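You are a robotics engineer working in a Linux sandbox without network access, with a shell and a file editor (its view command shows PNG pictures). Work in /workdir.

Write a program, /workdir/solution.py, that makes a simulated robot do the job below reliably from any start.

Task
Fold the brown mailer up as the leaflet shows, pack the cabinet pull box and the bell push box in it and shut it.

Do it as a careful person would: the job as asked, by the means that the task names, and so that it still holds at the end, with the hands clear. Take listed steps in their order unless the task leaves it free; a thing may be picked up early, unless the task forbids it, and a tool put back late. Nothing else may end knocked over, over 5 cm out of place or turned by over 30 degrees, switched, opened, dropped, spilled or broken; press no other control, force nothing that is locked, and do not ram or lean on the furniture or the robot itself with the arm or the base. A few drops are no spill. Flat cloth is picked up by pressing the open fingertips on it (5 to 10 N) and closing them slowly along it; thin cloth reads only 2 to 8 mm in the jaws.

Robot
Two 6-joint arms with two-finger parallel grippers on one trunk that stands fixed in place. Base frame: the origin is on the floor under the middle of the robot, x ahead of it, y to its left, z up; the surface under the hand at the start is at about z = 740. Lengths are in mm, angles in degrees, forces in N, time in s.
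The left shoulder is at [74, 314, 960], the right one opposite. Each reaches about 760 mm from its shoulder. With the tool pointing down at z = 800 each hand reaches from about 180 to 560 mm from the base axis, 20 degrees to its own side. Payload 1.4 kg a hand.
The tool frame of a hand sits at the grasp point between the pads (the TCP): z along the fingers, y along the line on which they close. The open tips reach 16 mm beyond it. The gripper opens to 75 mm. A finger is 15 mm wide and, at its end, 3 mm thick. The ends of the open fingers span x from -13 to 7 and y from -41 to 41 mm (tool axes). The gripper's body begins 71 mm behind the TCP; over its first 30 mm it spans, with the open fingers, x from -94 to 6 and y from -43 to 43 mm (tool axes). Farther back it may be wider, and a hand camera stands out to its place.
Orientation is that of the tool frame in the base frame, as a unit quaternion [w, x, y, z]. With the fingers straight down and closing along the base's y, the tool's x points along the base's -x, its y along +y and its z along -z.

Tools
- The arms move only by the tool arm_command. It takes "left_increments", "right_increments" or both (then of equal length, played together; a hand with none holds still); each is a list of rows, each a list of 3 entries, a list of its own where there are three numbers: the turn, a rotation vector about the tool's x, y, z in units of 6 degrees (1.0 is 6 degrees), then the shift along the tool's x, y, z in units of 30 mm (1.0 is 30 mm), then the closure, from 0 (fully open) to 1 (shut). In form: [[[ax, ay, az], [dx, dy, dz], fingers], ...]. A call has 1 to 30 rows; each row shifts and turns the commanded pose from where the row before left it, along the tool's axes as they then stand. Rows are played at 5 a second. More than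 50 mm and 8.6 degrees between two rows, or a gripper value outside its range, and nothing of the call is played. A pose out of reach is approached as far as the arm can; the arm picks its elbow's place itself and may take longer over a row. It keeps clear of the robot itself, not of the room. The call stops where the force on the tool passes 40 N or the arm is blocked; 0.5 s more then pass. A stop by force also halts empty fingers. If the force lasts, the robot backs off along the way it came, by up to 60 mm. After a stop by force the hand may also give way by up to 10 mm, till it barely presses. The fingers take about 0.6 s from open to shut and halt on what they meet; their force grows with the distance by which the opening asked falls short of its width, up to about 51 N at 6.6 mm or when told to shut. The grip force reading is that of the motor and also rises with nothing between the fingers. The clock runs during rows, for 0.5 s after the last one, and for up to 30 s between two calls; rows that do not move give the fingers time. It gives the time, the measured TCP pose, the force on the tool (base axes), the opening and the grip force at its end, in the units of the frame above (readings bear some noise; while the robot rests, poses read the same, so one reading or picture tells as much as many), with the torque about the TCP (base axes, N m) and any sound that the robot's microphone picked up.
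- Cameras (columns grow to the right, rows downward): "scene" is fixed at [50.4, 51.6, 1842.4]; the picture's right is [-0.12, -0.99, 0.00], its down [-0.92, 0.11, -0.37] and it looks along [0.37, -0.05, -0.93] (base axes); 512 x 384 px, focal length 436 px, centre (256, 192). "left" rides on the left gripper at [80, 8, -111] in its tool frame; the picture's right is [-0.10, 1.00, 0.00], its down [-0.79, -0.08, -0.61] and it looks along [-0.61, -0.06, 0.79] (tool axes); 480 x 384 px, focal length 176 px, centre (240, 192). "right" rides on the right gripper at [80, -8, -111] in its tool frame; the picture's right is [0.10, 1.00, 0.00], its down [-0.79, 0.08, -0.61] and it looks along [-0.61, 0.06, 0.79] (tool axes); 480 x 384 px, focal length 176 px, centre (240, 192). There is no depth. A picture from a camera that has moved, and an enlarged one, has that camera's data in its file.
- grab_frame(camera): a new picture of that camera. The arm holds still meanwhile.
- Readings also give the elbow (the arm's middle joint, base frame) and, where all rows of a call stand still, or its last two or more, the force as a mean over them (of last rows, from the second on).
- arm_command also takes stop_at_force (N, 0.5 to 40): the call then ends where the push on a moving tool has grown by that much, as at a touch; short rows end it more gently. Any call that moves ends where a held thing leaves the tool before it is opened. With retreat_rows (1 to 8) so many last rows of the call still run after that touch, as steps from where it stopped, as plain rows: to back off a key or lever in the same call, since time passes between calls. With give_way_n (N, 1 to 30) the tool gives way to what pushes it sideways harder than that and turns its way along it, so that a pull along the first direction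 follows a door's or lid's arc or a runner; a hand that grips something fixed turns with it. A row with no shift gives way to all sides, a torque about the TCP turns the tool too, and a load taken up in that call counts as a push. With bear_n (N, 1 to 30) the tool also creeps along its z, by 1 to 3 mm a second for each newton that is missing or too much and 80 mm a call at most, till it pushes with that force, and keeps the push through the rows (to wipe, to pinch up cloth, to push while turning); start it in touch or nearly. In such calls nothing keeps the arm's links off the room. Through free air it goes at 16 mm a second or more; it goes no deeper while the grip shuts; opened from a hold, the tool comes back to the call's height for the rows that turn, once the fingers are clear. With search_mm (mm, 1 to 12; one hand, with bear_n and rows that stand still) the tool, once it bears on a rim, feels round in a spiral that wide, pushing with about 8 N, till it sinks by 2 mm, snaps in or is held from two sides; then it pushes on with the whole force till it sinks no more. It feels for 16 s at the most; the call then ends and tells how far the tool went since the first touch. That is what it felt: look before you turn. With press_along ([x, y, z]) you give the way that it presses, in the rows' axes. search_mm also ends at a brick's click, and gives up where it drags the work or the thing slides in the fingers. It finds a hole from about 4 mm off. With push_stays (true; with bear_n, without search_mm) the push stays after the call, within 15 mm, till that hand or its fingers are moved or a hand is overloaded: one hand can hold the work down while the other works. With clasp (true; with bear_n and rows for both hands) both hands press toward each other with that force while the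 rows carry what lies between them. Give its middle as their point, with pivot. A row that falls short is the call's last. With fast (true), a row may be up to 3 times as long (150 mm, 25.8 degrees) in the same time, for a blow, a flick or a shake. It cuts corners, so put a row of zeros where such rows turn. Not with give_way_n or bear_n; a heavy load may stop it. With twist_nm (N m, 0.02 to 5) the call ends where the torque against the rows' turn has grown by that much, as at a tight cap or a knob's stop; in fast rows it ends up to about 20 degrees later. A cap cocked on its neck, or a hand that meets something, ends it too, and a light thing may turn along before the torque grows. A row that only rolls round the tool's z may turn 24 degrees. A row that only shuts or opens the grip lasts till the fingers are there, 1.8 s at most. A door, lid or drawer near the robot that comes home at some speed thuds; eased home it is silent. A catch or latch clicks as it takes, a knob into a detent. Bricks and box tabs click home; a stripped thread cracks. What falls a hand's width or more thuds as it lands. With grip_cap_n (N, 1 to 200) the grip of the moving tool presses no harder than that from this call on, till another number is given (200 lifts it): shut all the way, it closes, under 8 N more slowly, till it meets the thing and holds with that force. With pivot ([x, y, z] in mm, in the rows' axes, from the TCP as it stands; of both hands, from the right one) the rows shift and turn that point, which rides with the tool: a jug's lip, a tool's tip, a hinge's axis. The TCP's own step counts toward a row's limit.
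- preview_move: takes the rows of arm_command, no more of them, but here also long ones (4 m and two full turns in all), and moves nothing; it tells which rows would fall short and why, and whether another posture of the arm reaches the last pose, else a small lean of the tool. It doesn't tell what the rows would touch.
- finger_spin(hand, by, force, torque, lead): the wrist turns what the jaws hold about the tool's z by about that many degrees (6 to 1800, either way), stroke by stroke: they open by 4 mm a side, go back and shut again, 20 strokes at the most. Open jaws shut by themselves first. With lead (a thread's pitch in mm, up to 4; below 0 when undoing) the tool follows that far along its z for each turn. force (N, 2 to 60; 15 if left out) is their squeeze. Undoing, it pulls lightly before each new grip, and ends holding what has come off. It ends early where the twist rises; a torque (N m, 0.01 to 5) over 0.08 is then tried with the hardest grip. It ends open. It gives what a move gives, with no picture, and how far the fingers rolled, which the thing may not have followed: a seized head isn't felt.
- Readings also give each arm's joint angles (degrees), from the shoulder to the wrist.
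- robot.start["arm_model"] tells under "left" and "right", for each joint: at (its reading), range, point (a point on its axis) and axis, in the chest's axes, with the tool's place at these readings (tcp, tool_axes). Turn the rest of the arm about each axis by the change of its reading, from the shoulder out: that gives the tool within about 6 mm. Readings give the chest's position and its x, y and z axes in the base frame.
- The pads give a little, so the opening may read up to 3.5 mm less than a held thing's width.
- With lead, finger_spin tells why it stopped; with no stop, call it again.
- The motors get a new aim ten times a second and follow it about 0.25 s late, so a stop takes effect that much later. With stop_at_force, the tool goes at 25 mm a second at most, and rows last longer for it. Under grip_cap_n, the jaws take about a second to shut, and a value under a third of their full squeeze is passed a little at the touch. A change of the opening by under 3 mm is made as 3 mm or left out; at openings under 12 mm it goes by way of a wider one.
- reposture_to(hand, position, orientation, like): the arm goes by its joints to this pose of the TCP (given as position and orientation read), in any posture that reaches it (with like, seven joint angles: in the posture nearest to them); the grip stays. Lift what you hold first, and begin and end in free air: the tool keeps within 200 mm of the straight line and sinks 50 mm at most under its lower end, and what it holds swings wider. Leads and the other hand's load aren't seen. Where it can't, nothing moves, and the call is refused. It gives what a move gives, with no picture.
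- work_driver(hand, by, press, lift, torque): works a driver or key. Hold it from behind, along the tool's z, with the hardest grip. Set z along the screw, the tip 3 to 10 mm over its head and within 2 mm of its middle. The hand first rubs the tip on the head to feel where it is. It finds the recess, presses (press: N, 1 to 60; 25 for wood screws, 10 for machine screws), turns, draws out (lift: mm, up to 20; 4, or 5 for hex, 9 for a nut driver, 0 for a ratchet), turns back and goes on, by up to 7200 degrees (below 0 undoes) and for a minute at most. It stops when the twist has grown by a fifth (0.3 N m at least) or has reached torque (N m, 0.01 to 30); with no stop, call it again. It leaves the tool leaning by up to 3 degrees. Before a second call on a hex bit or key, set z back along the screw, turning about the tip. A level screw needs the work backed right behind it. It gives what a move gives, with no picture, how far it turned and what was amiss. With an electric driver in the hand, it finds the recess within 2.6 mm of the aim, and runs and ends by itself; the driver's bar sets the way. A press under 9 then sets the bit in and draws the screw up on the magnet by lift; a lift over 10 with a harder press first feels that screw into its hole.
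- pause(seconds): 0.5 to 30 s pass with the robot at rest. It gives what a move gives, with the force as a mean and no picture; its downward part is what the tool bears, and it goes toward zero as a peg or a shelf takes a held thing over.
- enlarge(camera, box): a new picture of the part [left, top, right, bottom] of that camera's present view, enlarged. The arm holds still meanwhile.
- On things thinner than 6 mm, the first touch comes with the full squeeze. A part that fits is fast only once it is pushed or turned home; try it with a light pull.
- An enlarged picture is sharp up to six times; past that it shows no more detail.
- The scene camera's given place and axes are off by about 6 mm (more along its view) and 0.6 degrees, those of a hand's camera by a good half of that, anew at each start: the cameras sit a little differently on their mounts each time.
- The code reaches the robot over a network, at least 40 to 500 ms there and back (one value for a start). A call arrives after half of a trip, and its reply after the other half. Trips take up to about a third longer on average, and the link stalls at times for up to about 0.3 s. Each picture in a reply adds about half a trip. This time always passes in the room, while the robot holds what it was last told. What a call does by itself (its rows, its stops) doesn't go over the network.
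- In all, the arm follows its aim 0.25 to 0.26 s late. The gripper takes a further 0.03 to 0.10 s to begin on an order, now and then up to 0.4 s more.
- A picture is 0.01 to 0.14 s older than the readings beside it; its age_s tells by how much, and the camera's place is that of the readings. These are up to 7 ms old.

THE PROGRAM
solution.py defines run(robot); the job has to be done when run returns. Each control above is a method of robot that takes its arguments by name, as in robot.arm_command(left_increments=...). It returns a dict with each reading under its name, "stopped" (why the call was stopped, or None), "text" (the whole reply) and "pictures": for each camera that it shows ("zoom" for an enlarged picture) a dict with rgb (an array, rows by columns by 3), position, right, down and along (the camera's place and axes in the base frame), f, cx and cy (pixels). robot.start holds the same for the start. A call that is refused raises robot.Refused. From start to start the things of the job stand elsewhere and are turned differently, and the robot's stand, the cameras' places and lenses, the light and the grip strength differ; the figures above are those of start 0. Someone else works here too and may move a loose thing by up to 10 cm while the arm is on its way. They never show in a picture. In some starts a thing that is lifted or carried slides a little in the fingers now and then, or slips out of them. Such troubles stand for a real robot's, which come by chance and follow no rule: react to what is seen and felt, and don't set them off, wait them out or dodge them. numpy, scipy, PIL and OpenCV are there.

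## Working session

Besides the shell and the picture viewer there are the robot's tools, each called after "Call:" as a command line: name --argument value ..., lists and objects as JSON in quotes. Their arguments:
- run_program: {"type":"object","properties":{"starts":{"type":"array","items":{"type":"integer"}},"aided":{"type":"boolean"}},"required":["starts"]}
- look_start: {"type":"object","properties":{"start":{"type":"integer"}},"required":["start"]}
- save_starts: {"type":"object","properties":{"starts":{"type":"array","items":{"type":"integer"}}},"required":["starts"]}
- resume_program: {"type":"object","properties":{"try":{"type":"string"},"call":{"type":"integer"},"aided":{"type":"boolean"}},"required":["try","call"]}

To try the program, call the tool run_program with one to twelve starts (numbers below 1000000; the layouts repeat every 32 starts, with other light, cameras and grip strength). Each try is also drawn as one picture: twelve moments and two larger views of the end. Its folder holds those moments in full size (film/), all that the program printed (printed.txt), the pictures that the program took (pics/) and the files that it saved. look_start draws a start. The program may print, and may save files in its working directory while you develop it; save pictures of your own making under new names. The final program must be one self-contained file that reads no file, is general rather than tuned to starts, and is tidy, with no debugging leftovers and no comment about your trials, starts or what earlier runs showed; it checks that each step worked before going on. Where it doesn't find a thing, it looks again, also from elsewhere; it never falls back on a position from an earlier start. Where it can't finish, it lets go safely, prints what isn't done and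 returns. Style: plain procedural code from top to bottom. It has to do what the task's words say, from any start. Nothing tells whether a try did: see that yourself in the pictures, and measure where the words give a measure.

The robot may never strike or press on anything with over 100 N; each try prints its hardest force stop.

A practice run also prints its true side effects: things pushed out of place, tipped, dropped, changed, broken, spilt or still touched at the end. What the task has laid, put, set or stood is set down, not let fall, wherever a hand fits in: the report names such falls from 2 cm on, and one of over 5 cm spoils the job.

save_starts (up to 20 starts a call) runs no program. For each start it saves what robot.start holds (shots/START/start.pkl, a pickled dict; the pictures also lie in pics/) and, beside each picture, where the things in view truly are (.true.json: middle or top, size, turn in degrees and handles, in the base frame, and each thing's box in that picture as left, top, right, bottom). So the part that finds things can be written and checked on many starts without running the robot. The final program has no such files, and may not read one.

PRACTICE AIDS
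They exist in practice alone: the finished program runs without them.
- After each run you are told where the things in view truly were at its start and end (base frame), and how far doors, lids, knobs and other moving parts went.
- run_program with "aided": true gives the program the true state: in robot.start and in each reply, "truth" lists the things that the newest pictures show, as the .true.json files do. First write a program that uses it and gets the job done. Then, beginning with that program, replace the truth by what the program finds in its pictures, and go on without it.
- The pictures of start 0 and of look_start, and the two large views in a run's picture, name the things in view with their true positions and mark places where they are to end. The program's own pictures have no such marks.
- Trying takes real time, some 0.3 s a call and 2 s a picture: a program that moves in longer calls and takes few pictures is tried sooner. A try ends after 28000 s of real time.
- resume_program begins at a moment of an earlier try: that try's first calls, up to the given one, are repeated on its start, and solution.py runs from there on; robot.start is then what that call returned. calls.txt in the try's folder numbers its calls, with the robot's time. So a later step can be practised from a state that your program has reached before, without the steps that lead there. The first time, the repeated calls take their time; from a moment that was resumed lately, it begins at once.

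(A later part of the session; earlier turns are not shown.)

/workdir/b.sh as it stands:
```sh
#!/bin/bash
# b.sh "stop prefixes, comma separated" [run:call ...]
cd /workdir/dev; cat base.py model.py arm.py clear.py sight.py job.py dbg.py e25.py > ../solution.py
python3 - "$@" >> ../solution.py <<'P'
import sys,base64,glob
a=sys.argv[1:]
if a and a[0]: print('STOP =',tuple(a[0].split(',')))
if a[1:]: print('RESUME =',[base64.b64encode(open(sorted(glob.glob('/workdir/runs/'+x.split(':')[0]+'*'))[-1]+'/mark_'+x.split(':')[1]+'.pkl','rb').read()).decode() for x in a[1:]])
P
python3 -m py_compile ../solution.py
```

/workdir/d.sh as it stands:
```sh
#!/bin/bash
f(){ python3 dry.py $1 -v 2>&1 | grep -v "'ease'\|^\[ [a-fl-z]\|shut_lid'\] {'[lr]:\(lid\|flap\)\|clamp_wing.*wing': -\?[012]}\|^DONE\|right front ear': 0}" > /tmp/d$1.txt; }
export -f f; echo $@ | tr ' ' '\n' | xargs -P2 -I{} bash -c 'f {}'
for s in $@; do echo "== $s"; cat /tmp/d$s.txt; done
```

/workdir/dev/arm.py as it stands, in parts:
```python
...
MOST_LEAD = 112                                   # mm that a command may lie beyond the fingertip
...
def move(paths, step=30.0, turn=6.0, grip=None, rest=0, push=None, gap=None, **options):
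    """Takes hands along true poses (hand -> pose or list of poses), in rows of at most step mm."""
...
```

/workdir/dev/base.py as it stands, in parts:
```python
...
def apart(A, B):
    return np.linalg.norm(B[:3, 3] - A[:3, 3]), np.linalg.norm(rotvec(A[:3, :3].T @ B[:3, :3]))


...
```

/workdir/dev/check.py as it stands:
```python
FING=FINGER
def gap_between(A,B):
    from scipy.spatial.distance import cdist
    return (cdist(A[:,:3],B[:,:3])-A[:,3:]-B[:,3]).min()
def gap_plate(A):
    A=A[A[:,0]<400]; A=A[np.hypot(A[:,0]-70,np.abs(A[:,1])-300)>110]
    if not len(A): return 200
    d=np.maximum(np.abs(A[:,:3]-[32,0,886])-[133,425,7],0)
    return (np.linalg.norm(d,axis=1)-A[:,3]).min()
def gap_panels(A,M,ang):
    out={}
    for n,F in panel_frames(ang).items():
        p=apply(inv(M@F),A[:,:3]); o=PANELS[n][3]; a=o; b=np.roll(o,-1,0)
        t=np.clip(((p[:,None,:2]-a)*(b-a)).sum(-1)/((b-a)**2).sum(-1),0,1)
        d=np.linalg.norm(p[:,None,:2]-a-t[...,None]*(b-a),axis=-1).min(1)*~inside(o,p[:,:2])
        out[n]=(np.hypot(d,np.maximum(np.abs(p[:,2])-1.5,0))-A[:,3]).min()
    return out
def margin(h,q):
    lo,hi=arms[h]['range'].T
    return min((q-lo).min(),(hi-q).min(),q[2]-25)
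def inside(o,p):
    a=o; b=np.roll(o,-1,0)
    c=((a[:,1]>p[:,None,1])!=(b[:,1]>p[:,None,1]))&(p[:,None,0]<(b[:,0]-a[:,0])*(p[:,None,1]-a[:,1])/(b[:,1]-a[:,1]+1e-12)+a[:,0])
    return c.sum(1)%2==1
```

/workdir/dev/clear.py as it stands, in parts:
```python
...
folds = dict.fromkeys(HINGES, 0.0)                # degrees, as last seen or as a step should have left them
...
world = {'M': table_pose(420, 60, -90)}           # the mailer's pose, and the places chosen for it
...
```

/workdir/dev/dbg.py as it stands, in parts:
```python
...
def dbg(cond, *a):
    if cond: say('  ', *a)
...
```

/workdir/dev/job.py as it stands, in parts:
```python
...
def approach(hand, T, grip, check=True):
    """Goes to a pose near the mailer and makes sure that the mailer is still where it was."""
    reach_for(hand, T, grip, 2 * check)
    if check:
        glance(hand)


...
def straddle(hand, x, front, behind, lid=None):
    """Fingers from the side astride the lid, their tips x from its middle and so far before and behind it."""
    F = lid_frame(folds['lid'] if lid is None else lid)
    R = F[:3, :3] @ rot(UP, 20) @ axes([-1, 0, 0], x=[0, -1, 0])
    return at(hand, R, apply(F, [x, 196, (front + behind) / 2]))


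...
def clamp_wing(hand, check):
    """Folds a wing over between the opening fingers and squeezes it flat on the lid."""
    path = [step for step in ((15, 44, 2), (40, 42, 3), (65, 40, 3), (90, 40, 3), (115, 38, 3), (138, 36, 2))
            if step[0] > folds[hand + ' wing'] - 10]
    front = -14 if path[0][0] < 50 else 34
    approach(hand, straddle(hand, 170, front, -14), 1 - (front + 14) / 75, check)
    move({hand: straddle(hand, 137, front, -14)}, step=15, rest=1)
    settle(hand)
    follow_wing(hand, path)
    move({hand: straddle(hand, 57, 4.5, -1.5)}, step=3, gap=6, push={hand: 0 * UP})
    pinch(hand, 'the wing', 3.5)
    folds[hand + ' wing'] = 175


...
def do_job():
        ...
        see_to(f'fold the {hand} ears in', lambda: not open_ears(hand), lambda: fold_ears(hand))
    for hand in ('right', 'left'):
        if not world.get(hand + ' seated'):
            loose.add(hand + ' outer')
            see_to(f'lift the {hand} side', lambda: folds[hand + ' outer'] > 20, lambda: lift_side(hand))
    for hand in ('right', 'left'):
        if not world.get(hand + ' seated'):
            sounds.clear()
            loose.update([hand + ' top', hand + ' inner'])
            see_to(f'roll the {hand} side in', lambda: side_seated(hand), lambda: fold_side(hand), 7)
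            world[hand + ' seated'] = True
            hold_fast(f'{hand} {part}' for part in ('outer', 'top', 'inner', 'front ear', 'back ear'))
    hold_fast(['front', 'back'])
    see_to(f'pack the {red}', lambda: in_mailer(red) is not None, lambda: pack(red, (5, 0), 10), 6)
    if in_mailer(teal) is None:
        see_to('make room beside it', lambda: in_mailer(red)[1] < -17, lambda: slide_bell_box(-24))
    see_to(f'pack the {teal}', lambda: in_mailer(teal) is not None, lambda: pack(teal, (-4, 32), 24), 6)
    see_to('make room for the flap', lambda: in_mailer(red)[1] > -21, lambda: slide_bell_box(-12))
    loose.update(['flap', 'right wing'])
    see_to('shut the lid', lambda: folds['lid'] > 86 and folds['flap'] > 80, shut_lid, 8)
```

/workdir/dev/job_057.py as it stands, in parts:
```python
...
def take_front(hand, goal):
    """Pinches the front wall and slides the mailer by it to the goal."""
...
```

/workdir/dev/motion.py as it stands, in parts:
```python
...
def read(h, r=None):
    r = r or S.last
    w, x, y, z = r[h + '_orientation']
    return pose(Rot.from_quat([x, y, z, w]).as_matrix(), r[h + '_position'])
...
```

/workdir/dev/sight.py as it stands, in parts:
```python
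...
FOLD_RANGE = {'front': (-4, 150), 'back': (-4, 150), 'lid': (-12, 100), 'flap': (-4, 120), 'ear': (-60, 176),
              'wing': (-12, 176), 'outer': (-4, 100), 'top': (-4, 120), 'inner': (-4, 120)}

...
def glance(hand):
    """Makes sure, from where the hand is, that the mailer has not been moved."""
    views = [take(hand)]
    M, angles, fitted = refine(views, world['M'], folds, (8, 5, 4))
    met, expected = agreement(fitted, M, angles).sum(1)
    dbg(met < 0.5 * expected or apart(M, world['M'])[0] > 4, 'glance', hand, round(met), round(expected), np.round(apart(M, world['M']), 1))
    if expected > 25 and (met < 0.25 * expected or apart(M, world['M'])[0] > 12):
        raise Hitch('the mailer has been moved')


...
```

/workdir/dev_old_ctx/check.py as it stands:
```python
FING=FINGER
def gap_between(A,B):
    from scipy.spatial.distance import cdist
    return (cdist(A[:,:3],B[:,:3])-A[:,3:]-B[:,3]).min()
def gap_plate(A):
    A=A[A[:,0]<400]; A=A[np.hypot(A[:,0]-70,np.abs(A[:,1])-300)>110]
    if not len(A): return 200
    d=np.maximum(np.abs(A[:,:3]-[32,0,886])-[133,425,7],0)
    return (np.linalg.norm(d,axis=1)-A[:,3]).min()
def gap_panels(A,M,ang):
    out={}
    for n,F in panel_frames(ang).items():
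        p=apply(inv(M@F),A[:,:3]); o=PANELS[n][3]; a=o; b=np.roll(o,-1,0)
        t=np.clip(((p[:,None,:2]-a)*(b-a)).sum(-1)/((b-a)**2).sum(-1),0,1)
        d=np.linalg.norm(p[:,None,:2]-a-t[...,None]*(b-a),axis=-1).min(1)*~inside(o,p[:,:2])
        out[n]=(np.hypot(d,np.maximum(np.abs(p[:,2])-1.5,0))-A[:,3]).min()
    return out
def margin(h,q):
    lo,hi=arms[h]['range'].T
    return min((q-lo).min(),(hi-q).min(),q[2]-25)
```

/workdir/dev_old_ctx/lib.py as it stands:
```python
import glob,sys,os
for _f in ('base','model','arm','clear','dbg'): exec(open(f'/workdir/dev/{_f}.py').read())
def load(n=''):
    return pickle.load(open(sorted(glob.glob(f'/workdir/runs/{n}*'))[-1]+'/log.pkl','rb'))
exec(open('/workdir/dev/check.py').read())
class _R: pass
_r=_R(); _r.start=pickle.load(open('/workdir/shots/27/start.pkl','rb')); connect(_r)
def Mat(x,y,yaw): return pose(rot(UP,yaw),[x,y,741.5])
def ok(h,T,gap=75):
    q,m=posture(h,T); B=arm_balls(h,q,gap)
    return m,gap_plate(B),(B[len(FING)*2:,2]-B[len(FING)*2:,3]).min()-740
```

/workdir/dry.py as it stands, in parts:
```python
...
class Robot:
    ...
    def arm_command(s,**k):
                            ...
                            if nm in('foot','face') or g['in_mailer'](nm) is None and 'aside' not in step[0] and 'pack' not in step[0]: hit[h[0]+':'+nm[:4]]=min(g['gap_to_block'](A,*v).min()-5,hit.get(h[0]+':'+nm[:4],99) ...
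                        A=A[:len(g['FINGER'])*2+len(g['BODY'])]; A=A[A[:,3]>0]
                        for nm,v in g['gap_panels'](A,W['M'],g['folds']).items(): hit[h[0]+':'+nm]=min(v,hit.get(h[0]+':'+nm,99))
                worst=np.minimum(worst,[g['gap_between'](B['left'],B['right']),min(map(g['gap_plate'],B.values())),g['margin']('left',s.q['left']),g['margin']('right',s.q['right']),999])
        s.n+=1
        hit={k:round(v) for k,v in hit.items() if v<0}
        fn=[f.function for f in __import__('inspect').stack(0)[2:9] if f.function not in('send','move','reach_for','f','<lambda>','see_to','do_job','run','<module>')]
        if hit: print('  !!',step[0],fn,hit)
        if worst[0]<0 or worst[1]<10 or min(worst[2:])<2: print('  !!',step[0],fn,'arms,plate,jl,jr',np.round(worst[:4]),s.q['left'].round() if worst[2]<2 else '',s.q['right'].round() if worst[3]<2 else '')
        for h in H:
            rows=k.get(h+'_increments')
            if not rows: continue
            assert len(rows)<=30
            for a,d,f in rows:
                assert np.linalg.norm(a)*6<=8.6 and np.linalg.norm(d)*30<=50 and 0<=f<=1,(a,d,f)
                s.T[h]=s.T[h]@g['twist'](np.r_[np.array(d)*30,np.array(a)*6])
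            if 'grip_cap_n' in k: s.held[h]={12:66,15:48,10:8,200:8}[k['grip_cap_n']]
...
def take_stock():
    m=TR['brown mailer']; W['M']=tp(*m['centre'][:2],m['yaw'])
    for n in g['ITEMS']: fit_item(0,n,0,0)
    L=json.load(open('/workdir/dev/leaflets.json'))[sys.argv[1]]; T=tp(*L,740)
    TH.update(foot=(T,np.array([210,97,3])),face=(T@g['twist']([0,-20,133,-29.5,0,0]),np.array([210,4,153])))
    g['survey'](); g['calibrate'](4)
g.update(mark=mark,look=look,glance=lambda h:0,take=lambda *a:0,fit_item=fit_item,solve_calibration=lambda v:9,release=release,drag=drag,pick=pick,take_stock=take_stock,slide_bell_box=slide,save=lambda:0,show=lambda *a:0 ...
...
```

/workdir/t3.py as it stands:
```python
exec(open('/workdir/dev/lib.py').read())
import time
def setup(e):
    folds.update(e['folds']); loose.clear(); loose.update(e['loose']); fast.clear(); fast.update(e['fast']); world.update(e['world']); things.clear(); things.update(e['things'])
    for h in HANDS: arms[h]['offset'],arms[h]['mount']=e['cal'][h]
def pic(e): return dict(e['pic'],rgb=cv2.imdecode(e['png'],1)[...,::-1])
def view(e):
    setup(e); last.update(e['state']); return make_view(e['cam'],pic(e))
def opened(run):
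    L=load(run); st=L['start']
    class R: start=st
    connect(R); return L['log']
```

```bash
cd /workdir; python3 - <<'E'
def sub(f,a,b,n=1):
    s=open(f).read(); assert s.count(a)>=1,(f,a); assert n==0 or s.count(a)==n,(f,a,s.count(a)); open(f,'w').write(s.replace(a,b))
A,J,S,C,D='dev/arm.py','dev/job.py','dev/sight.py','dev/clear.py','dev/dbg.py'
sub(S,'''    """Makes sure, from where the hand is, that the mailer has not been moved."""
''','''    """Makes sure, from where the hand is, that the mailer has not been moved; a doubt that proved false isn't raised again."""
    if 'doubted' in world and apart(world.pop('doubted'), world['M'])[0] < 7:
        return
''')
sub(S,"""(met < 0.25 * expected or apart(M, world['M'])[0] > 12):
""","""(met < 0.38 * expected or apart(M, world['M'])[0] > 12):
        world['doubted'] = world['M']
""")
sub(S,"dbg(met < 0.5 * expected or apart(M, world['M'])[0] > 4,","dbg(met < 0.5 * expected or apart(M, world['M'])[0] > 8,")
sub(S,"'wing': (-12, 176)","'wing': (-42, 176)")
sub(J,"""    front = -14 if path[0][0] < 50 else 34
    approach(hand, straddle(hand, 170, front, -14), 1 - (front + 14) / 75, check)
    move({hand: straddle(hand, 137, front, -14)}, step=15, rest=1)
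""","""    behind = min(-14, folds[hand + ' wing'] - 10)
    front = behind if path[0][0] < 50 else 34
    approach(hand, straddle(hand, 170, front, behind), 1 - (front - behind) / 75, check)
    move({hand: straddle(hand, 137 + (behind + 14) / 3, front, behind)}, step=15, rest=1)
""")
sub(J,"loose.update([hand + ' top', hand + ' inner'])","loose.update([hand + ' top', hand + ' inner', hand + ' wing'])")
sub(J,"loose.update(['flap', 'right wing'])","loose.add('flap')")
sub('dry.py',"g['calibrate'](4)","g['calibrate'](4,3)")
E
./b.sh "" && ./d.sh 8 19 24 30 2>&1 | cut -c1-200
```

```text
== 8
   places [(406.0, 182.0, -48), (430.0, 55.0, -106), (424.0, 2.0, -94)]
   park cabinet pull box 0 0 25
   park bell push box 180 0 42
   drag [406. 182.] -48 [-120.   92.] [120. -92.] 61
  !! raise the back wall ['raise_back'] arms,plate,jl,jr [499.  -1.   1.  19.] [  -7.  -19.  174.   -1.   49. -108.] 
   !! route right -3 106 20
  !! shut the lid ['fold_flap', 'ready_lid', 'shut_lid'] arms,plate,jl,jr [152. 101.  28.   2.]  [ 13.  37. 142. -86.  26. -89.]
  !! shut the lid ['fold_flap', 'ready_lid', 'shut_lid'] arms,plate,jl,jr [152. 101.  28.   2.]  [ 13.  37. 142. -86.  26. -89.]
dry ok, t= 1160.0 calls 500
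== 19
   places [(410.0, 110.0, -56), (430.0, 40.0, -101), (442.0, 10.0, -92)]
   park cabinet pull box 0 0 23
   park bell push box 0 0 28
   drag [395.  40.] -22 [60. 95.] [ 60. -95.] 50
   drag [410. 110.] -56 [-60. 190.] [120. -92.] -26
   !! route right -7 106 19
dry ok, t= 1150.8 calls 504
== 24
   places [(410.0, 110.0, -56), (430.0, 10.0, -90), (442.0, 10.0, -92)]
   park cabinet pull box 180 12 26
   park bell push box 180 12 32
   drag [369. 112.] -58 [-120.   92.] [135.   0.] -9
   drag [410. 110.] -56 [-120.   92.] [120. -92.] -26
   !! route right -7 106 19
dry ok, t= 1110.5 calls 487
== 30
   places [(406.0, 182.0, -48), (430.0, 25.0, -96), (442.0, 10.0, -92)]
   park cabinet pull box 180 0 25
   park bell push box 180 0 40
   drag [396. 239.] -111 [-120.  -92.] [120.  92.] 81
   drag [399. 192.] -61 [-120.   92.] [203.   0.] 42
   drag [406. 182.] -48 [-120.   92.] [120. -92.] -12
  !! raise the back wall ['raise_back'] arms,plate,jl,jr [499.  -1.   1.  19.] [  -7.  -19.  174.   -1.   50. -107.] 
dry ok, t= 1180.8 calls 522
```

```bash
cd /workdir; sed -i 's/if worst\[0\]<0 or worst\[1\]<10 or min(worst\[2:\])<2: print(/if worst[0]<0 or worst[1]<10 or min(worst[2:])<2: print(__import__("inspect").stack(0)[4].lineno,/' dry.py; ./d.sh 8 | cut -c1-200; grep -n "wing_grip(a) for a in" solution.py
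```

```text
== 8
   places [(406.0, 182.0, -48), (430.0, 55.0, -106), (424.0, 2.0, -94)]
   park cabinet pull box 0 0 25
   park bell push box 180 0 42
   drag [406. 182.] -48 [-120.   92.] [120. -92.] 61
89   !! raise the back wall ['raise_back'] arms,plate,jl,jr [499.  -1.   1.  19.] [  -7.  -19.  174.   -1.   49. -108.] 
   !! route right -3 106 20
89   !! shut the lid ['fold_flap', 'ready_lid', 'shut_lid'] arms,plate,jl,jr [152. 101.  28.   2.]  [ 13.  37. 142. -86.  26. -89.]
89   !! shut the lid ['fold_flap', 'ready_lid', 'shut_lid'] arms,plate,jl,jr [152. 101.  28.   2.]  [ 13.  37. 142. -86.  26. -89.]
dry ok, t= 1160.0 calls 500
1415:    move({'left': [wing_grip(a) for a in np.arange(95.5, 149, 6.5)]}, step=10, turn=4, rest=10)
1417:    move({'left': [wing_grip(a) for a in (135, 120, 105, 90, 78)]}, step=14, turn=4, push={'left': -2 * UP})
```

```bash
cd /workdir; ./b.sh ""
```

```text
(no output)
```

Call:
run_program --starts '[72,94,83,95,88,69,76,81,66,73,91,70]' --aided true

```text
start 72: the program ran to its end; ended at 1427 s after 780 calls; force stops 0; side effects: none; picture: runs/058_start72/film.png
truly, at the start (base frame, mm): brown mailer middle [364.0, 196.0, 741.0], turned -88.0 degrees; cabinet pull box middle [446.0, 479.0, 750.0], turned -66.0 degrees; brown mailer inside top [368.0, 196.0, 743.0], turned -88.0 degrees; bell push box middle [307.0, -234.0, 750.0], turned -23.0 degrees; brown mailer right front ear middle [275.0, 70.0, 741.0], turned to -0.0 degrees (shut 90.0, open 0.0); brown mailer right inner wall middle [372.0, -9.0, 741.0], turned to 0.0 degrees (shut 90.0, open 0.0); brown mailer right wall top middle [371.0, 27.0, 741.0], turned to 0.0 degrees (shut 90.0, open 0.0); brown mailer right outer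 wall middle [369.0, 64.0, 741.0], turned to 0.0 degrees (shut 90.0, open 0.0); brown mailer front wall middle [270.0, 193.0, 741.0], turned to 0.0 degrees (shut 90.0, open 0.0); brown mailer left outer wall middle [360.0, 328.0, 741.0], turned to 0.0 degrees (shut 90.0, open 0.0); brown mailer left front ear middle [266.0, 315.0, 741.0], turned to -0.0 degrees (shut 90.0, open 0.0); brown mailer left wall top middle [358.0, 365.0, 741.0], turned to 0.0 degrees (shut 90.0, open 0.0); brown mailer right back ear middle [463.0, 77.0, 741.0], turned to 0.0 degrees (shut 90.0, open 0.0); brown mailer left inner wall middle [357.0, 401.0, 741.0], turned to 0.0 degrees (shut 90.0, open 0.0); brown mailer left back ear middle [454.0, 322.0, 741.0], turned to 0.0 degrees (shut 90.0, open 0.0); brown mailer back wall middle [460.0, 200.0, 741.0], turned to -0.0 degrees (shut 90.0, open 0.0)
truly, at the end (base frame, mm): brown mailer middle [438.0, 51.0, 741.0], turned -109.0 degrees; cabinet pull box middle [405.0, 579.0, 750.0], turned 178.0 degrees; brown mailer inside top [441.0, 50.0, 743.0], turned -109.0 degrees; bell push box middle [332.0, -437.0, 750.0], turned -2.0 degrees; brown mailer right inner wall middle [403.0, -52.0, 820.0], turned to 45.2 degrees (shut 90.0, open 0.0); brown mailer right lid wing middle [503.0, -89.0, 861.0], turned to -0.5 degrees (shut 90.0, open 0.0); brown mailer right wall top middle [394.0, -79.0, 799.0], turned to 48.1 degrees (shut 90.0, open 0.0); brown mailer tuck flap middle [569.0, 7.0, 944.0], turned to 0.2 degrees (shut 90.0, open 0.0); brown mailer right front ear middle [374.0, -24.0, 775.0], turned to 98.3 degrees (shut 90.0, open 0.0); brown mailer right outer wall middle [400.0, -61.0, 769.0], turned to 53.9 degrees (shut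 90.0, open 0.0); brown mailer right back ear middle [453.0, -51.0, 781.0], turned to 95.6 degrees (shut 90.0, open 0.0); brown mailer left front ear middle [432.0, 149.0, 775.0], turned to 97.2 degrees (shut 90.0, open 0.0); brown mailer lid middle [538.0, 17.0, 860.0], turned to -1.1 degrees (shut 90.0, open 0.0); brown mailer left inner wall middle [499.0, 233.0, 793.0], turned to 0.9 degrees (shut 90.0, open 0.0); brown mailer left lid wing middle [575.0, 123.0, 860.0], turned to -2.4 degrees (shut 90.0, open 0.0); brown mailer front wall middle [377.0, 71.0, 775.0], turned to 86.5 degrees (shut 90.0, open 0.0)
truly, parts that move: brown mailer right front ear turns from 90 (shut) to 0 (open) degrees: -0 at the start, -76.5 to 172 on the way, 98.3 at the end; brown mailer right inner wall turns from 90 (shut) to 0 (open) degrees: 0 at the start, 0 to 101.3 on the way, 45.2 at the end; brown mailer right wall top turns from 90 (shut) to 0 (open) degrees: 0 at the start, 0 to 99.2 on the way, 48.1 at the end; brown mailer right outer wall turns from 90 (shut) to 0 (open) degrees: 0 at the start, -0.2 to 95.3 on the way, 53.9 at the end; brown mailer front wall turns from 90 (shut) to 0 (open) degrees: 0 at the start, 0 to 160.9 on the way, 86.5 at the end; brown mailer left outer wall turns from 90 (shut) to 0 (open) degrees: 0 at the start, -0.4 to 70.9 on the way, 28.2 at the end; brown mailer left front ear turns from 90 (shut) to 0 (open) degrees: -0 at the start, -77.6 to 172 on the way, 97.2 at the end; brown mailer left wall top turns from 90 (shut) to 0 (open) degrees: 0 at the start, 0 to 9.6 on the way, 0.8 at the end
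lift the wing: the edge of the left wing was missed
raise the front wall: the finger won't slide under
raise the front wall: stopped in row 5 (right hand): the arm was blocked (hand on something outside); the commanded pose is now the measured one
roll the right side in: stopped in row 5 (left hand): the arm was blocked; the commanded pose is now the measured one
roll the right side in: the right side won't close
roll the right side in: the right side won't close
roll the right side in: the right side won't close
roll the right side in: the right side won't close
UNFINISHED roll the right side in

start 94: the program ran to its end; ended at 1403 s after 778 calls; force stops 0; side effects: none; picture: runs/058_start94/film.png
truly, at the start (base frame, mm): brown mailer middle [391.0, 297.0, 741.0], turned -161.0 degrees; cabinet pull box middle [277.0, 515.0, 750.0], turned -12.0 degrees; brown mailer inside top [393.0, 293.0, 743.0], turned -161.0 degrees; bell push box middle [386.0, -259.0, 750.0], turned 37.0 degrees; brown mailer right front ear middle [245.0, 346.0, 741.0], turned to -0.0 degrees (shut 90.0, open 0.0); brown mailer front wall middle [361.0, 387.0, 741.0], turned to 0.0 degrees (shut 90.0, open 0.0); brown mailer right outer wall middle [267.0, 254.0, 741.0], turned to 0.0 degrees (shut 90.0, open 0.0); brown mailer right wall top middle [232.0, 242.0, 741.0], turned to 0.0 degrees (shut 90.0, open 0.0); brown mailer right inner wall middle [197.0, 231.0, 741.0], turned to 0.0 degrees (shut 90.0, open 0.0); brown mailer left front ear middle [477.0, 425.0, 741.0], turned to -0.0 degrees (shut 90.0, open 0.0); brown mailer right back ear middle [306.0, 169.0, 741.0], turned to 0.0 degrees (shut 90.0, open 0.0); brown mailer back wall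 middle [422.0, 207.0, 741.0], turned to -0.0 degrees (shut 90.0, open 0.0); brown mailer left outer wall middle [516.0, 340.0, 741.0], turned to 0.0 degrees (shut 90.0, open 0.0); brown mailer left wall top middle [551.0, 352.0, 741.0], turned to 0.0 degrees (shut 90.0, open 0.0); brown mailer left back ear middle [538.0, 248.0, 741.0], turned to 0.0 degrees (shut 90.0, open 0.0); brown mailer left inner wall middle [585.0, 363.0, 741.0], turned to 0.0 degrees (shut 90.0, open 0.0)
truly, at the end (base frame, mm): brown mailer middle [529.0, 6.0, 741.0], turned -88.0 degrees; cabinet pull box middle [563.0, -3.0, 753.0], turned -89.0 degrees; brown mailer inside top [533.0, 6.0, 743.0], turned -88.0 degrees; bell push box middle [502.0, 0.0, 753.0], turned 90.0 degrees; brown mailer left lid wing middle [589.0, 120.0, 869.0], turned to -2.7 degrees (shut 90.0, open 0.0); brown mailer right lid wing middle [595.0, -104.0, 869.0], turned to -0.0 degrees (shut 90.0, open 0.0); brown mailer tuck flap middle [593.0, 8.0, 958.0], turned to 0.2 degrees (shut 90.0, open 0.0); brown mailer right wall top middle [532.0, -89.0, 808.0], turned to 91.6 degrees (shut 90.0, open 0.0); brown mailer left wall top middle [525.0, 101.0, 809.0], turned to 80.5 degrees (shut 90.0, open 0.0); brown mailer right outer wall middle [532.0, -92.0, 775.0], turned to 89.6 degrees (shut 90.0, open 0.0); brown mailer lid middle [591.0, 8.0, 868.0], turned to -0.3 degrees (shut 90.0, open 0.0); brown mailer left inner wall middle [525.0, 98.0, 777.0], turned to 98.8 degrees (shut 90.0, open 0.0); brown mailer left outer wall middle [525.0, 105.0, 775.0], turned to 89.7 degrees (shut 90.0, open 0.0); brown mailer front wall middle [467.0, 4.0, 775.0], turned to 89.4 degrees (shut 90.0, open 0.0); brown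 mailer back wall middle [590.0, 8.0, 775.0], turned to 89.5 degrees (shut 90.0, open 0.0); leaflet middle [704.0, -328.0, 873.0], turned -69.0 degrees
truly, parts that move: brown mailer right front ear turns from 90 (shut) to 0 (open) degrees: -0 at the start, -78.4 to 172 on the way, 89.5 at the end; brown mailer front wall turns from 90 (shut) to 0 (open) degrees: 0 at the start, 0 to 161.2 on the way, 89.4 at the end; brown mailer right outer wall turns from 90 (shut) to 0 (open) degrees: 0 at the start, -0.2 to 90.5 on the way, 89.6 at the end; brown mailer right wall top turns from 90 (shut) to 0 (open) degrees: 0 at the start, 0 to 98.4 on the way, 91.6 at the end; brown mailer right inner wall turns from 90 (shut) to 0 (open) degrees: 0 at the start, 0 to 99.4 on the way, 87.7 at the end; brown mailer left front ear turns from 90 (shut) to 0 (open) degrees: -0 at the start, -78.4 to 165.8 on the way, 89.6 at the end; brown mailer right back ear turns from 90 (shut) to 0 (open) degrees: 0 at the start, -1.3 to 169.8 on the way, 89.5 at the end; brown mailer back wall turns from 90 (shut) to 0 (open) degrees: -0 at the start, -0.1 to 140.1 on the way, 89.5 at the end
raise the front wall: the finger won't slide under
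raise the front wall: the finger won't slide under
UNFINISHED make room for the flap

start 83: the program ran to its end; ended at 1325 s after 766 calls; force stops 0; side effects: none; picture: runs/058_start83/film.png
truly, at the start (base frame, mm): brown mailer middle [317.0, -51.0, 741.0], turned 28.0 degrees; cabinet pull box middle [490.0, 279.0, 750.0], turned 149.0 degrees; brown mailer inside top [315.0, -48.0, 743.0], turned 28.0 degrees; bell push box middle [450.0, -348.0, 750.0], turned 76.0 degrees; brown mailer right lid wing middle [327.0, 168.0, 741.0], turned to 0.0 degrees (shut 90.0, open 0.0); brown mailer right back ear middle [381.0, 89.0, 741.0], turned to 0.0 degrees (shut 90.0, open 0.0); brown mailer back wall middle [273.0, 33.0, 741.0], turned to -0.0 degrees (shut 90.0, open 0.0); brown mailer lid middle [229.0, 115.0, 741.0], turned to -0.0 degrees (shut 90.0, open 0.0); brown mailer right outer wall middle [434.0, 10.0, 741.0], turned to 0.0 degrees (shut 90.0, open 0.0); brown mailer tuck flap middle [187.0, 194.0, 741.0], turned to -0.0 degrees (shut 90.0, open 0.0); brown mailer right wall top middle [466.0, 28.0, 741.0], turned to 0.0 degrees (shut 90.0, open 0.0); brown mailer right inner wall middle [498.0, 45.0, 741.0], turned to 0.0 degrees (shut 90.0, open 0.0); brown mailer left back ear middle [165.0, -26.0, 741.0], turned to 0.0 degrees (shut 90.0, open 0.0); brown mailer right front ear middle [469.0, -77.0, 741.0], turned to -0.0 degrees (shut 90.0, open 0.0); brown mailer front wall middle [362.0, -135.0, 741.0], turned to 0.0 degrees (shut 90.0, open 0.0); brown mailer left outer wall middle [201.0, -113.0, 741.0], turned to -0.0 degrees (shut 90.0, open 0.0)
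truly, at the end (base frame, mm): brown mailer middle [530.0, 8.0, 741.0], turned -92.0 degrees; cabinet pull box middle [564.0, 7.0, 753.0], turned 88.0 degrees; brown mailer inside top [534.0, 8.0, 743.0], turned -92.0 degrees; bell push box middle [504.0, 5.0, 753.0], turned -91.0 degrees; brown mailer right lid wing middle [590.0, -106.0, 869.0], turned to 0.0 degrees (shut 90.0, open 0.0); brown mailer left lid wing middle [597.0, 118.0, 869.0], turned to -2.9 degrees (shut 90.0, open 0.0); brown mailer tuck flap middle [594.0, 6.0, 958.0], turned to 0.1 degrees (shut 90.0, open 0.0); brown mailer right wall top middle [527.0, -87.0, 809.0], turned to 81.2 degrees (shut 90.0, open 0.0); brown mailer left wall top middle [532.0, 103.0, 809.0], turned to 85.9 degrees (shut 90.0, open 0.0); brown mailer right outer wall middle [527.0, -90.0, 775.0], turned to 89.6 degrees (shut 90.0, open 0.0); brown mailer right inner wall middle [527.0, -83.0, 777.0], turned to 98.1 degrees (shut 90.0, open 0.0); brown mailer lid middle [593.0, 6.0, 868.0], turned to -0.3 degrees (shut 90.0, open 0.0); brown mailer left outer wall middle [532.0, 107.0, 775.0], turned to 89.6 degrees (shut 90.0, open 0.0); brown mailer left inner wall middle [532.0, 99.0, 776.0], turned to 93.5 degrees (shut 90.0, open 0.0); brown mailer front wall middle [468.0, 10.0, 775.0], turned to 89.4 degrees (shut 90.0, open 0.0); brown mailer back wall middle [591.0, 6.0, 775.0], turned to 89.5 degrees (shut 90.0, open 0.0)
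truly, parts that move: brown mailer right lid wing turns from 90 (shut) to 0 (open) degrees: 0 at the start, 0 to 0.1 on the way, 0 at the end; brown mailer right back ear turns from 90 (shut) to 0 (open) degrees: 0 at the start, -1.2 to 172 on the way, 89.6 at the end; brown mailer back wall turns from 90 (shut) to 0 (open) degrees: -0 at the start, -0 to 139.4 on the way, 89.5 at the end; brown mailer lid turns from 90 (shut) to 0 (open) degrees: -0 at the start, -0.9 to 8.1 on the way, -0.3 at the end; brown mailer right outer wall turns from 90 (shut) to 0 (open) degrees: 0 at the start, -0.1 to 90.6 on the way, 89.6 at the end; brown mailer tuck flap turns from 90 (shut) to 0 (open) degrees: -0 at the start, -0 to 0.1 on the way, 0.1 at the end; brown mailer right wall top turns from 90 (shut) to 0 (open) degrees: 0 at the start, 0 to 98.4 on the way, 81.2 at the end; brown mailer right inner wall turns from 90 (shut) to 0 (open) degrees: 0 at the start, 0 to 109.3 on the way, 98.1 at the end
raise the front wall: the finger won't slide under
pack the cabinet pull box: the cabinet pull box is not in the fingers
UNFINISHED make room for the flap

start 95: the program ran to its end; ended at 1245 s after 701 calls; force stops 0; side effects: none; picture: runs/058_start95/film.png
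truly, at the start (base frame, mm): brown mailer middle [382.0, 57.0, 741.0], turned -92.0 degrees; cabinet pull box middle [458.0, 506.0, 750.0], turned -18.0 degrees; brown mailer inside top [386.0, 57.0, 743.0], turned -92.0 degrees; bell push box middle [420.0, -311.0, 750.0], turned 102.0 degrees; brown mailer left outer wall middle [386.0, 189.0, 741.0], turned to 0.0 degrees (shut 90.0, open 0.0); brown mailer left front ear middle [292.0, 182.0, 741.0], turned to -0.0 degrees (shut 90.0, open 0.0); brown mailer left wall top middle [387.0, 226.0, 741.0], turned to 0.0 degrees (shut 90.0, open 0.0); brown mailer left inner wall middle [388.0, 262.0, 741.0], turned to 0.0 degrees (shut 90.0, open 0.0); brown mailer left back ear middle [479.0, 177.0, 741.0], turned to 0.0 degrees (shut 90.0, open 0.0); brown mailer front wall middle [287.0, 60.0, 741.0], turned to 0.0 degrees (shut 90.0, open 0.0); brown mailer back wall middle [477.0, 54.0, 741.0], turned to -0.0 degrees (shut 90.0, open 0.0); brown mailer left lid wing middle [574.0, 163.0, 741.0], turned to 0.0 degrees (shut 90.0, open 0.0); brown mailer right front ear middle [284.0, -63.0, 741.0], turned to -0.0 degrees (shut 90.0, open 0.0); brown mailer lid middle [570.0, 51.0, 741.0], turned to -0.0 degrees (shut 90.0, open 0.0); brown mailer right outer wall middle [378.0, -75.0, 741.0], turned to 0.0 degrees (shut 90.0, open 0.0); brown mailer right back ear middle [472.0, -68.0, 741.0], turned to 0.0 degrees (shut 90.0, open 0.0)
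truly, at the end (base frame, mm): brown mailer middle [573.0, 54.0, 741.0], turned -74.0 degrees; cabinet pull box middle [603.0, 55.0, 753.0], turned -76.0 degrees; brown mailer inside top [576.0, 55.0, 743.0], turned -74.0 degrees; bell push box middle [543.0, 40.0, 753.0], turned 108.0 degrees; brown mailer left lid wing middle [602.0, 179.0, 869.0], turned to -3.2 degrees (shut 90.0, open 0.0); brown mailer left wall top middle [546.0, 145.0, 809.0], turned to 88.2 degrees (shut 90.0, open 0.0); brown mailer tuck flap middle [632.0, 71.0, 958.0], turned to 0.2 degrees (shut 90.0, open 0.0); brown mailer left outer wall middle [545.0, 148.0, 775.0], turned to 89.6 degrees (shut 90.0, open 0.0); brown mailer left inner wall middle [547.0, 141.0, 776.0], turned to 91.2 degrees (shut 90.0, open 0.0); brown mailer right wall top middle [599.0, -38.0, 809.0], turned to 82.2 degrees (shut 90.0, open 0.0); brown mailer right front ear middle [566.0, -47.0, 774.0], turned to 89.6 degrees (shut 90.0, open 0.0); brown mailer front wall middle [513.0, 37.0, 775.0], turned to 89.6 degrees (shut 90.0, open 0.0); brown mailer lid middle [632.0, 71.0, 868.0], turned to 0.1 degrees (shut 90.0, open 0.0); brown mailer right lid wing middle [663.0, -37.0, 869.0], turned to -1.3 degrees (shut 90.0, open 0.0); brown mailer right inner wall middle [598.0, -34.0, 776.0], turned to 97.1 degrees (shut 90.0, open 0.0); brown mailer right outer wall middle [600.0, -41.0, 775.0], turned to 89.6 degrees (shut 90.0, open 0.0)
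truly, parts that move: brown mailer left outer wall turns from 90 (shut) to 0 (open) degrees: 0 at the start, 0 to 90.4 on the way, 89.6 at the end; brown mailer left front ear turns from 90 (shut) to 0 (open) degrees: -0 at the start, -77.3 to 166.3 on the way, 89.5 at the end; brown mailer left wall top turns from 90 (shut) to 0 (open) degrees: 0 at the start, -0.1 to 99 on the way, 88.2 at the end; brown mailer left inner wall turns from 90 (shut) to 0 (open) degrees: 0 at the start, 0 to 109.1 on the way, 91.2 at the end; brown mailer left back ear turns from 90 (shut) to 0 (open) degrees: 0 at the start, -7.2 to 172 on the way, 89.6 at the end; brown mailer front wall turns from 90 (shut) to 0 (open) degrees: 0 at the start, 0 to 160.9 on the way, 89.6 at the end; brown mailer back wall turns from 90 (shut) to 0 (open) degrees: -0 at the start, -0 to 139.6 on the way, 89.9 at the end; brown mailer left lid wing turns from 90 (shut) to 0 (open) degrees: 0 at the start, -32.8 to 47.7 on the way, -3.2 at the end
roll the right side in: stopped in row 5 (left hand): the arm was blocked; the commanded pose is now the measured one
UNFINISHED make room for the flap

start 88: the program ran to its end; ended at 660 s after 327 calls; force stops 0; side effects: none; picture: runs/058_start88/film.png
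truly, at the start (base frame, mm): brown mailer middle [335.0, -30.0, 741.0], turned -83.0 degrees; cabinet pull box middle [525.0, 218.0, 750.0], turned -19.0 degrees; brown mailer inside top [339.0, -29.0, 743.0], turned -83.0 degrees; bell push box middle [513.0, -238.0, 750.0], turned 66.0 degrees; brown mailer left inner wall middle [310.0, 174.0, 741.0], turned to 0.0 degrees (shut 90.0, open 0.0); brown mailer left wall top middle [315.0, 138.0, 741.0], turned to 0.0 degrees (shut 90.0, open 0.0); brown mailer left back ear middle [413.0, 103.0, 741.0], turned to 0.0 degrees (shut 90.0, open 0.0); brown mailer left outer wall middle [319.0, 101.0, 741.0], turned to 0.0 degrees (shut 90.0, open 0.0); brown mailer left lid wing middle [509.0, 105.0, 741.0], turned to 0.0 degrees (shut 90.0, open 0.0); brown mailer left front ear middle [227.0, 80.0, 741.0], turned to -0.0 degrees (shut 90.0, open 0.0); brown mailer back wall middle [430.0, -18.0, 741.0], turned to -0.0 degrees (shut 90.0, open 0.0); brown mailer lid middle [522.0, -6.0, 741.0], turned to -0.0 degrees (shut 90.0, open 0.0); brown mailer front wall middle [241.0, -41.0, 741.0], turned to 0.0 degrees (shut 90.0, open 0.0); brown mailer tuck flap middle [612.0, 5.0, 741.0], turned to -0.0 degrees (shut 90.0, open 0.0); brown mailer right inner wall middle [361.0, -233.0, 741.0], turned to 0.0 degrees (shut 90.0, open 0.0); brown mailer right back ear middle [443.0, -140.0, 741.0], turned to 0.0 degrees (shut 90.0, open 0.0)
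truly, at the end (base frame, mm): brown mailer middle [503.0, 233.0, 742.0], turned -48.0 degrees; cabinet pull box middle [384.0, 523.0, 750.0], turned 1.0 degrees; brown mailer inside top [506.0, 236.0, 743.0], turned -48.0 degrees; bell push box middle [359.0, -426.0, 750.0], turned 1.0 degrees; brown mailer left outer wall middle [415.0, 332.0, 742.0], turned to 0.0 degrees (shut 90.0, open 0.0); brown mailer left wall top middle [390.0, 359.0, 742.0], turned to -0.0 degrees (shut 90.0, open 0.0); brown mailer right front ear middle [516.0, 80.0, 749.0], turned to -0.0 degrees (shut 90.0, open 0.0); brown mailer left back ear middle [491.0, 387.0, 742.0], turned to 0.2 degrees (shut 90.0, open 0.0); brown mailer left inner wall middle [366.0, 386.0, 742.0], turned to -0.0 degrees (shut 90.0, open 0.0); brown mailer left front ear middle [352.0, 263.0, 749.0], turned to -0.0 degrees (shut 90.0, open 0.0); brown mailer front wall middle [433.0, 171.0, 749.0], turned to 13.3 degrees (shut 90.0, open 0.0); brown mailer back wall middle [574.0, 297.0, 742.0], turned to -0.0 degrees (shut 90.0, open 0.0); brown mailer left lid wing middle [570.0, 442.0, 749.0], turned to 18.3 degrees (shut 90.0, open 0.0); brown mailer right outer wall middle [591.0, 135.0, 742.0], turned to -0.0 degrees (shut 90.0, open 0.0); brown mailer right wall top middle [616.0, 108.0, 742.0], turned to 0.1 degrees (shut 90.0, open 0.0); brown mailer right inner wall middle [640.0, 81.0, 742.0], turned to -0.0 degrees (shut 90.0, open 0.0)
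truly, parts that move: brown mailer left inner wall turns from 90 (shut) to 0 (open) degrees: 0 at the start, 0 to 0 on the way, -0 at the end; brown mailer left wall top turns from 90 (shut) to 0 (open) degrees: 0 at the start, 0 to 0 on the way, -0 at the end; brown mailer left back ear turns from 90 (shut) to 0 (open) degrees: 0 at the start, 0 to 0.2 on the way, 0.2 at the end; brown mailer left outer wall turns from 90 (shut) to 0 (open) degrees: 0 at the start, 0 to 0.1 on the way, 0 at the end; brown mailer left lid wing turns from 90 (shut) to 0 (open) degrees: 0 at the start, 0 to 47.2 on the way, 18.3 at the end; brown mailer left front ear turns from 90 (shut) to 0 (open) degrees: -0 at the start, -0 to -0 on the way, -0 at the end; brown mailer back wall turns from 90 (shut) to 0 (open) degrees: -0 at the start, -0 to -0 on the way, -0 at the end; brown mailer lid turns from 90 (shut) to 0 (open) degrees: -0 at the start, -0 to 0.1 on the way, 0 at the end
raise the front wall: the finger won't slide under
raise the front wall: the finger won't slide under
raise the front wall: the finger won't slide under
raise the front wall: the finger won't slide under
raise the front wall: the finger won't slide under
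raise the front wall: the finger won't slide under
raise the front wall: the finger won't slide under
UNFINISHED raise the front wall

start 69: the program ran to its end; ended at 1466 s after 762 calls; force stops 0; side effects: none; picture: runs/058_start69/film.png
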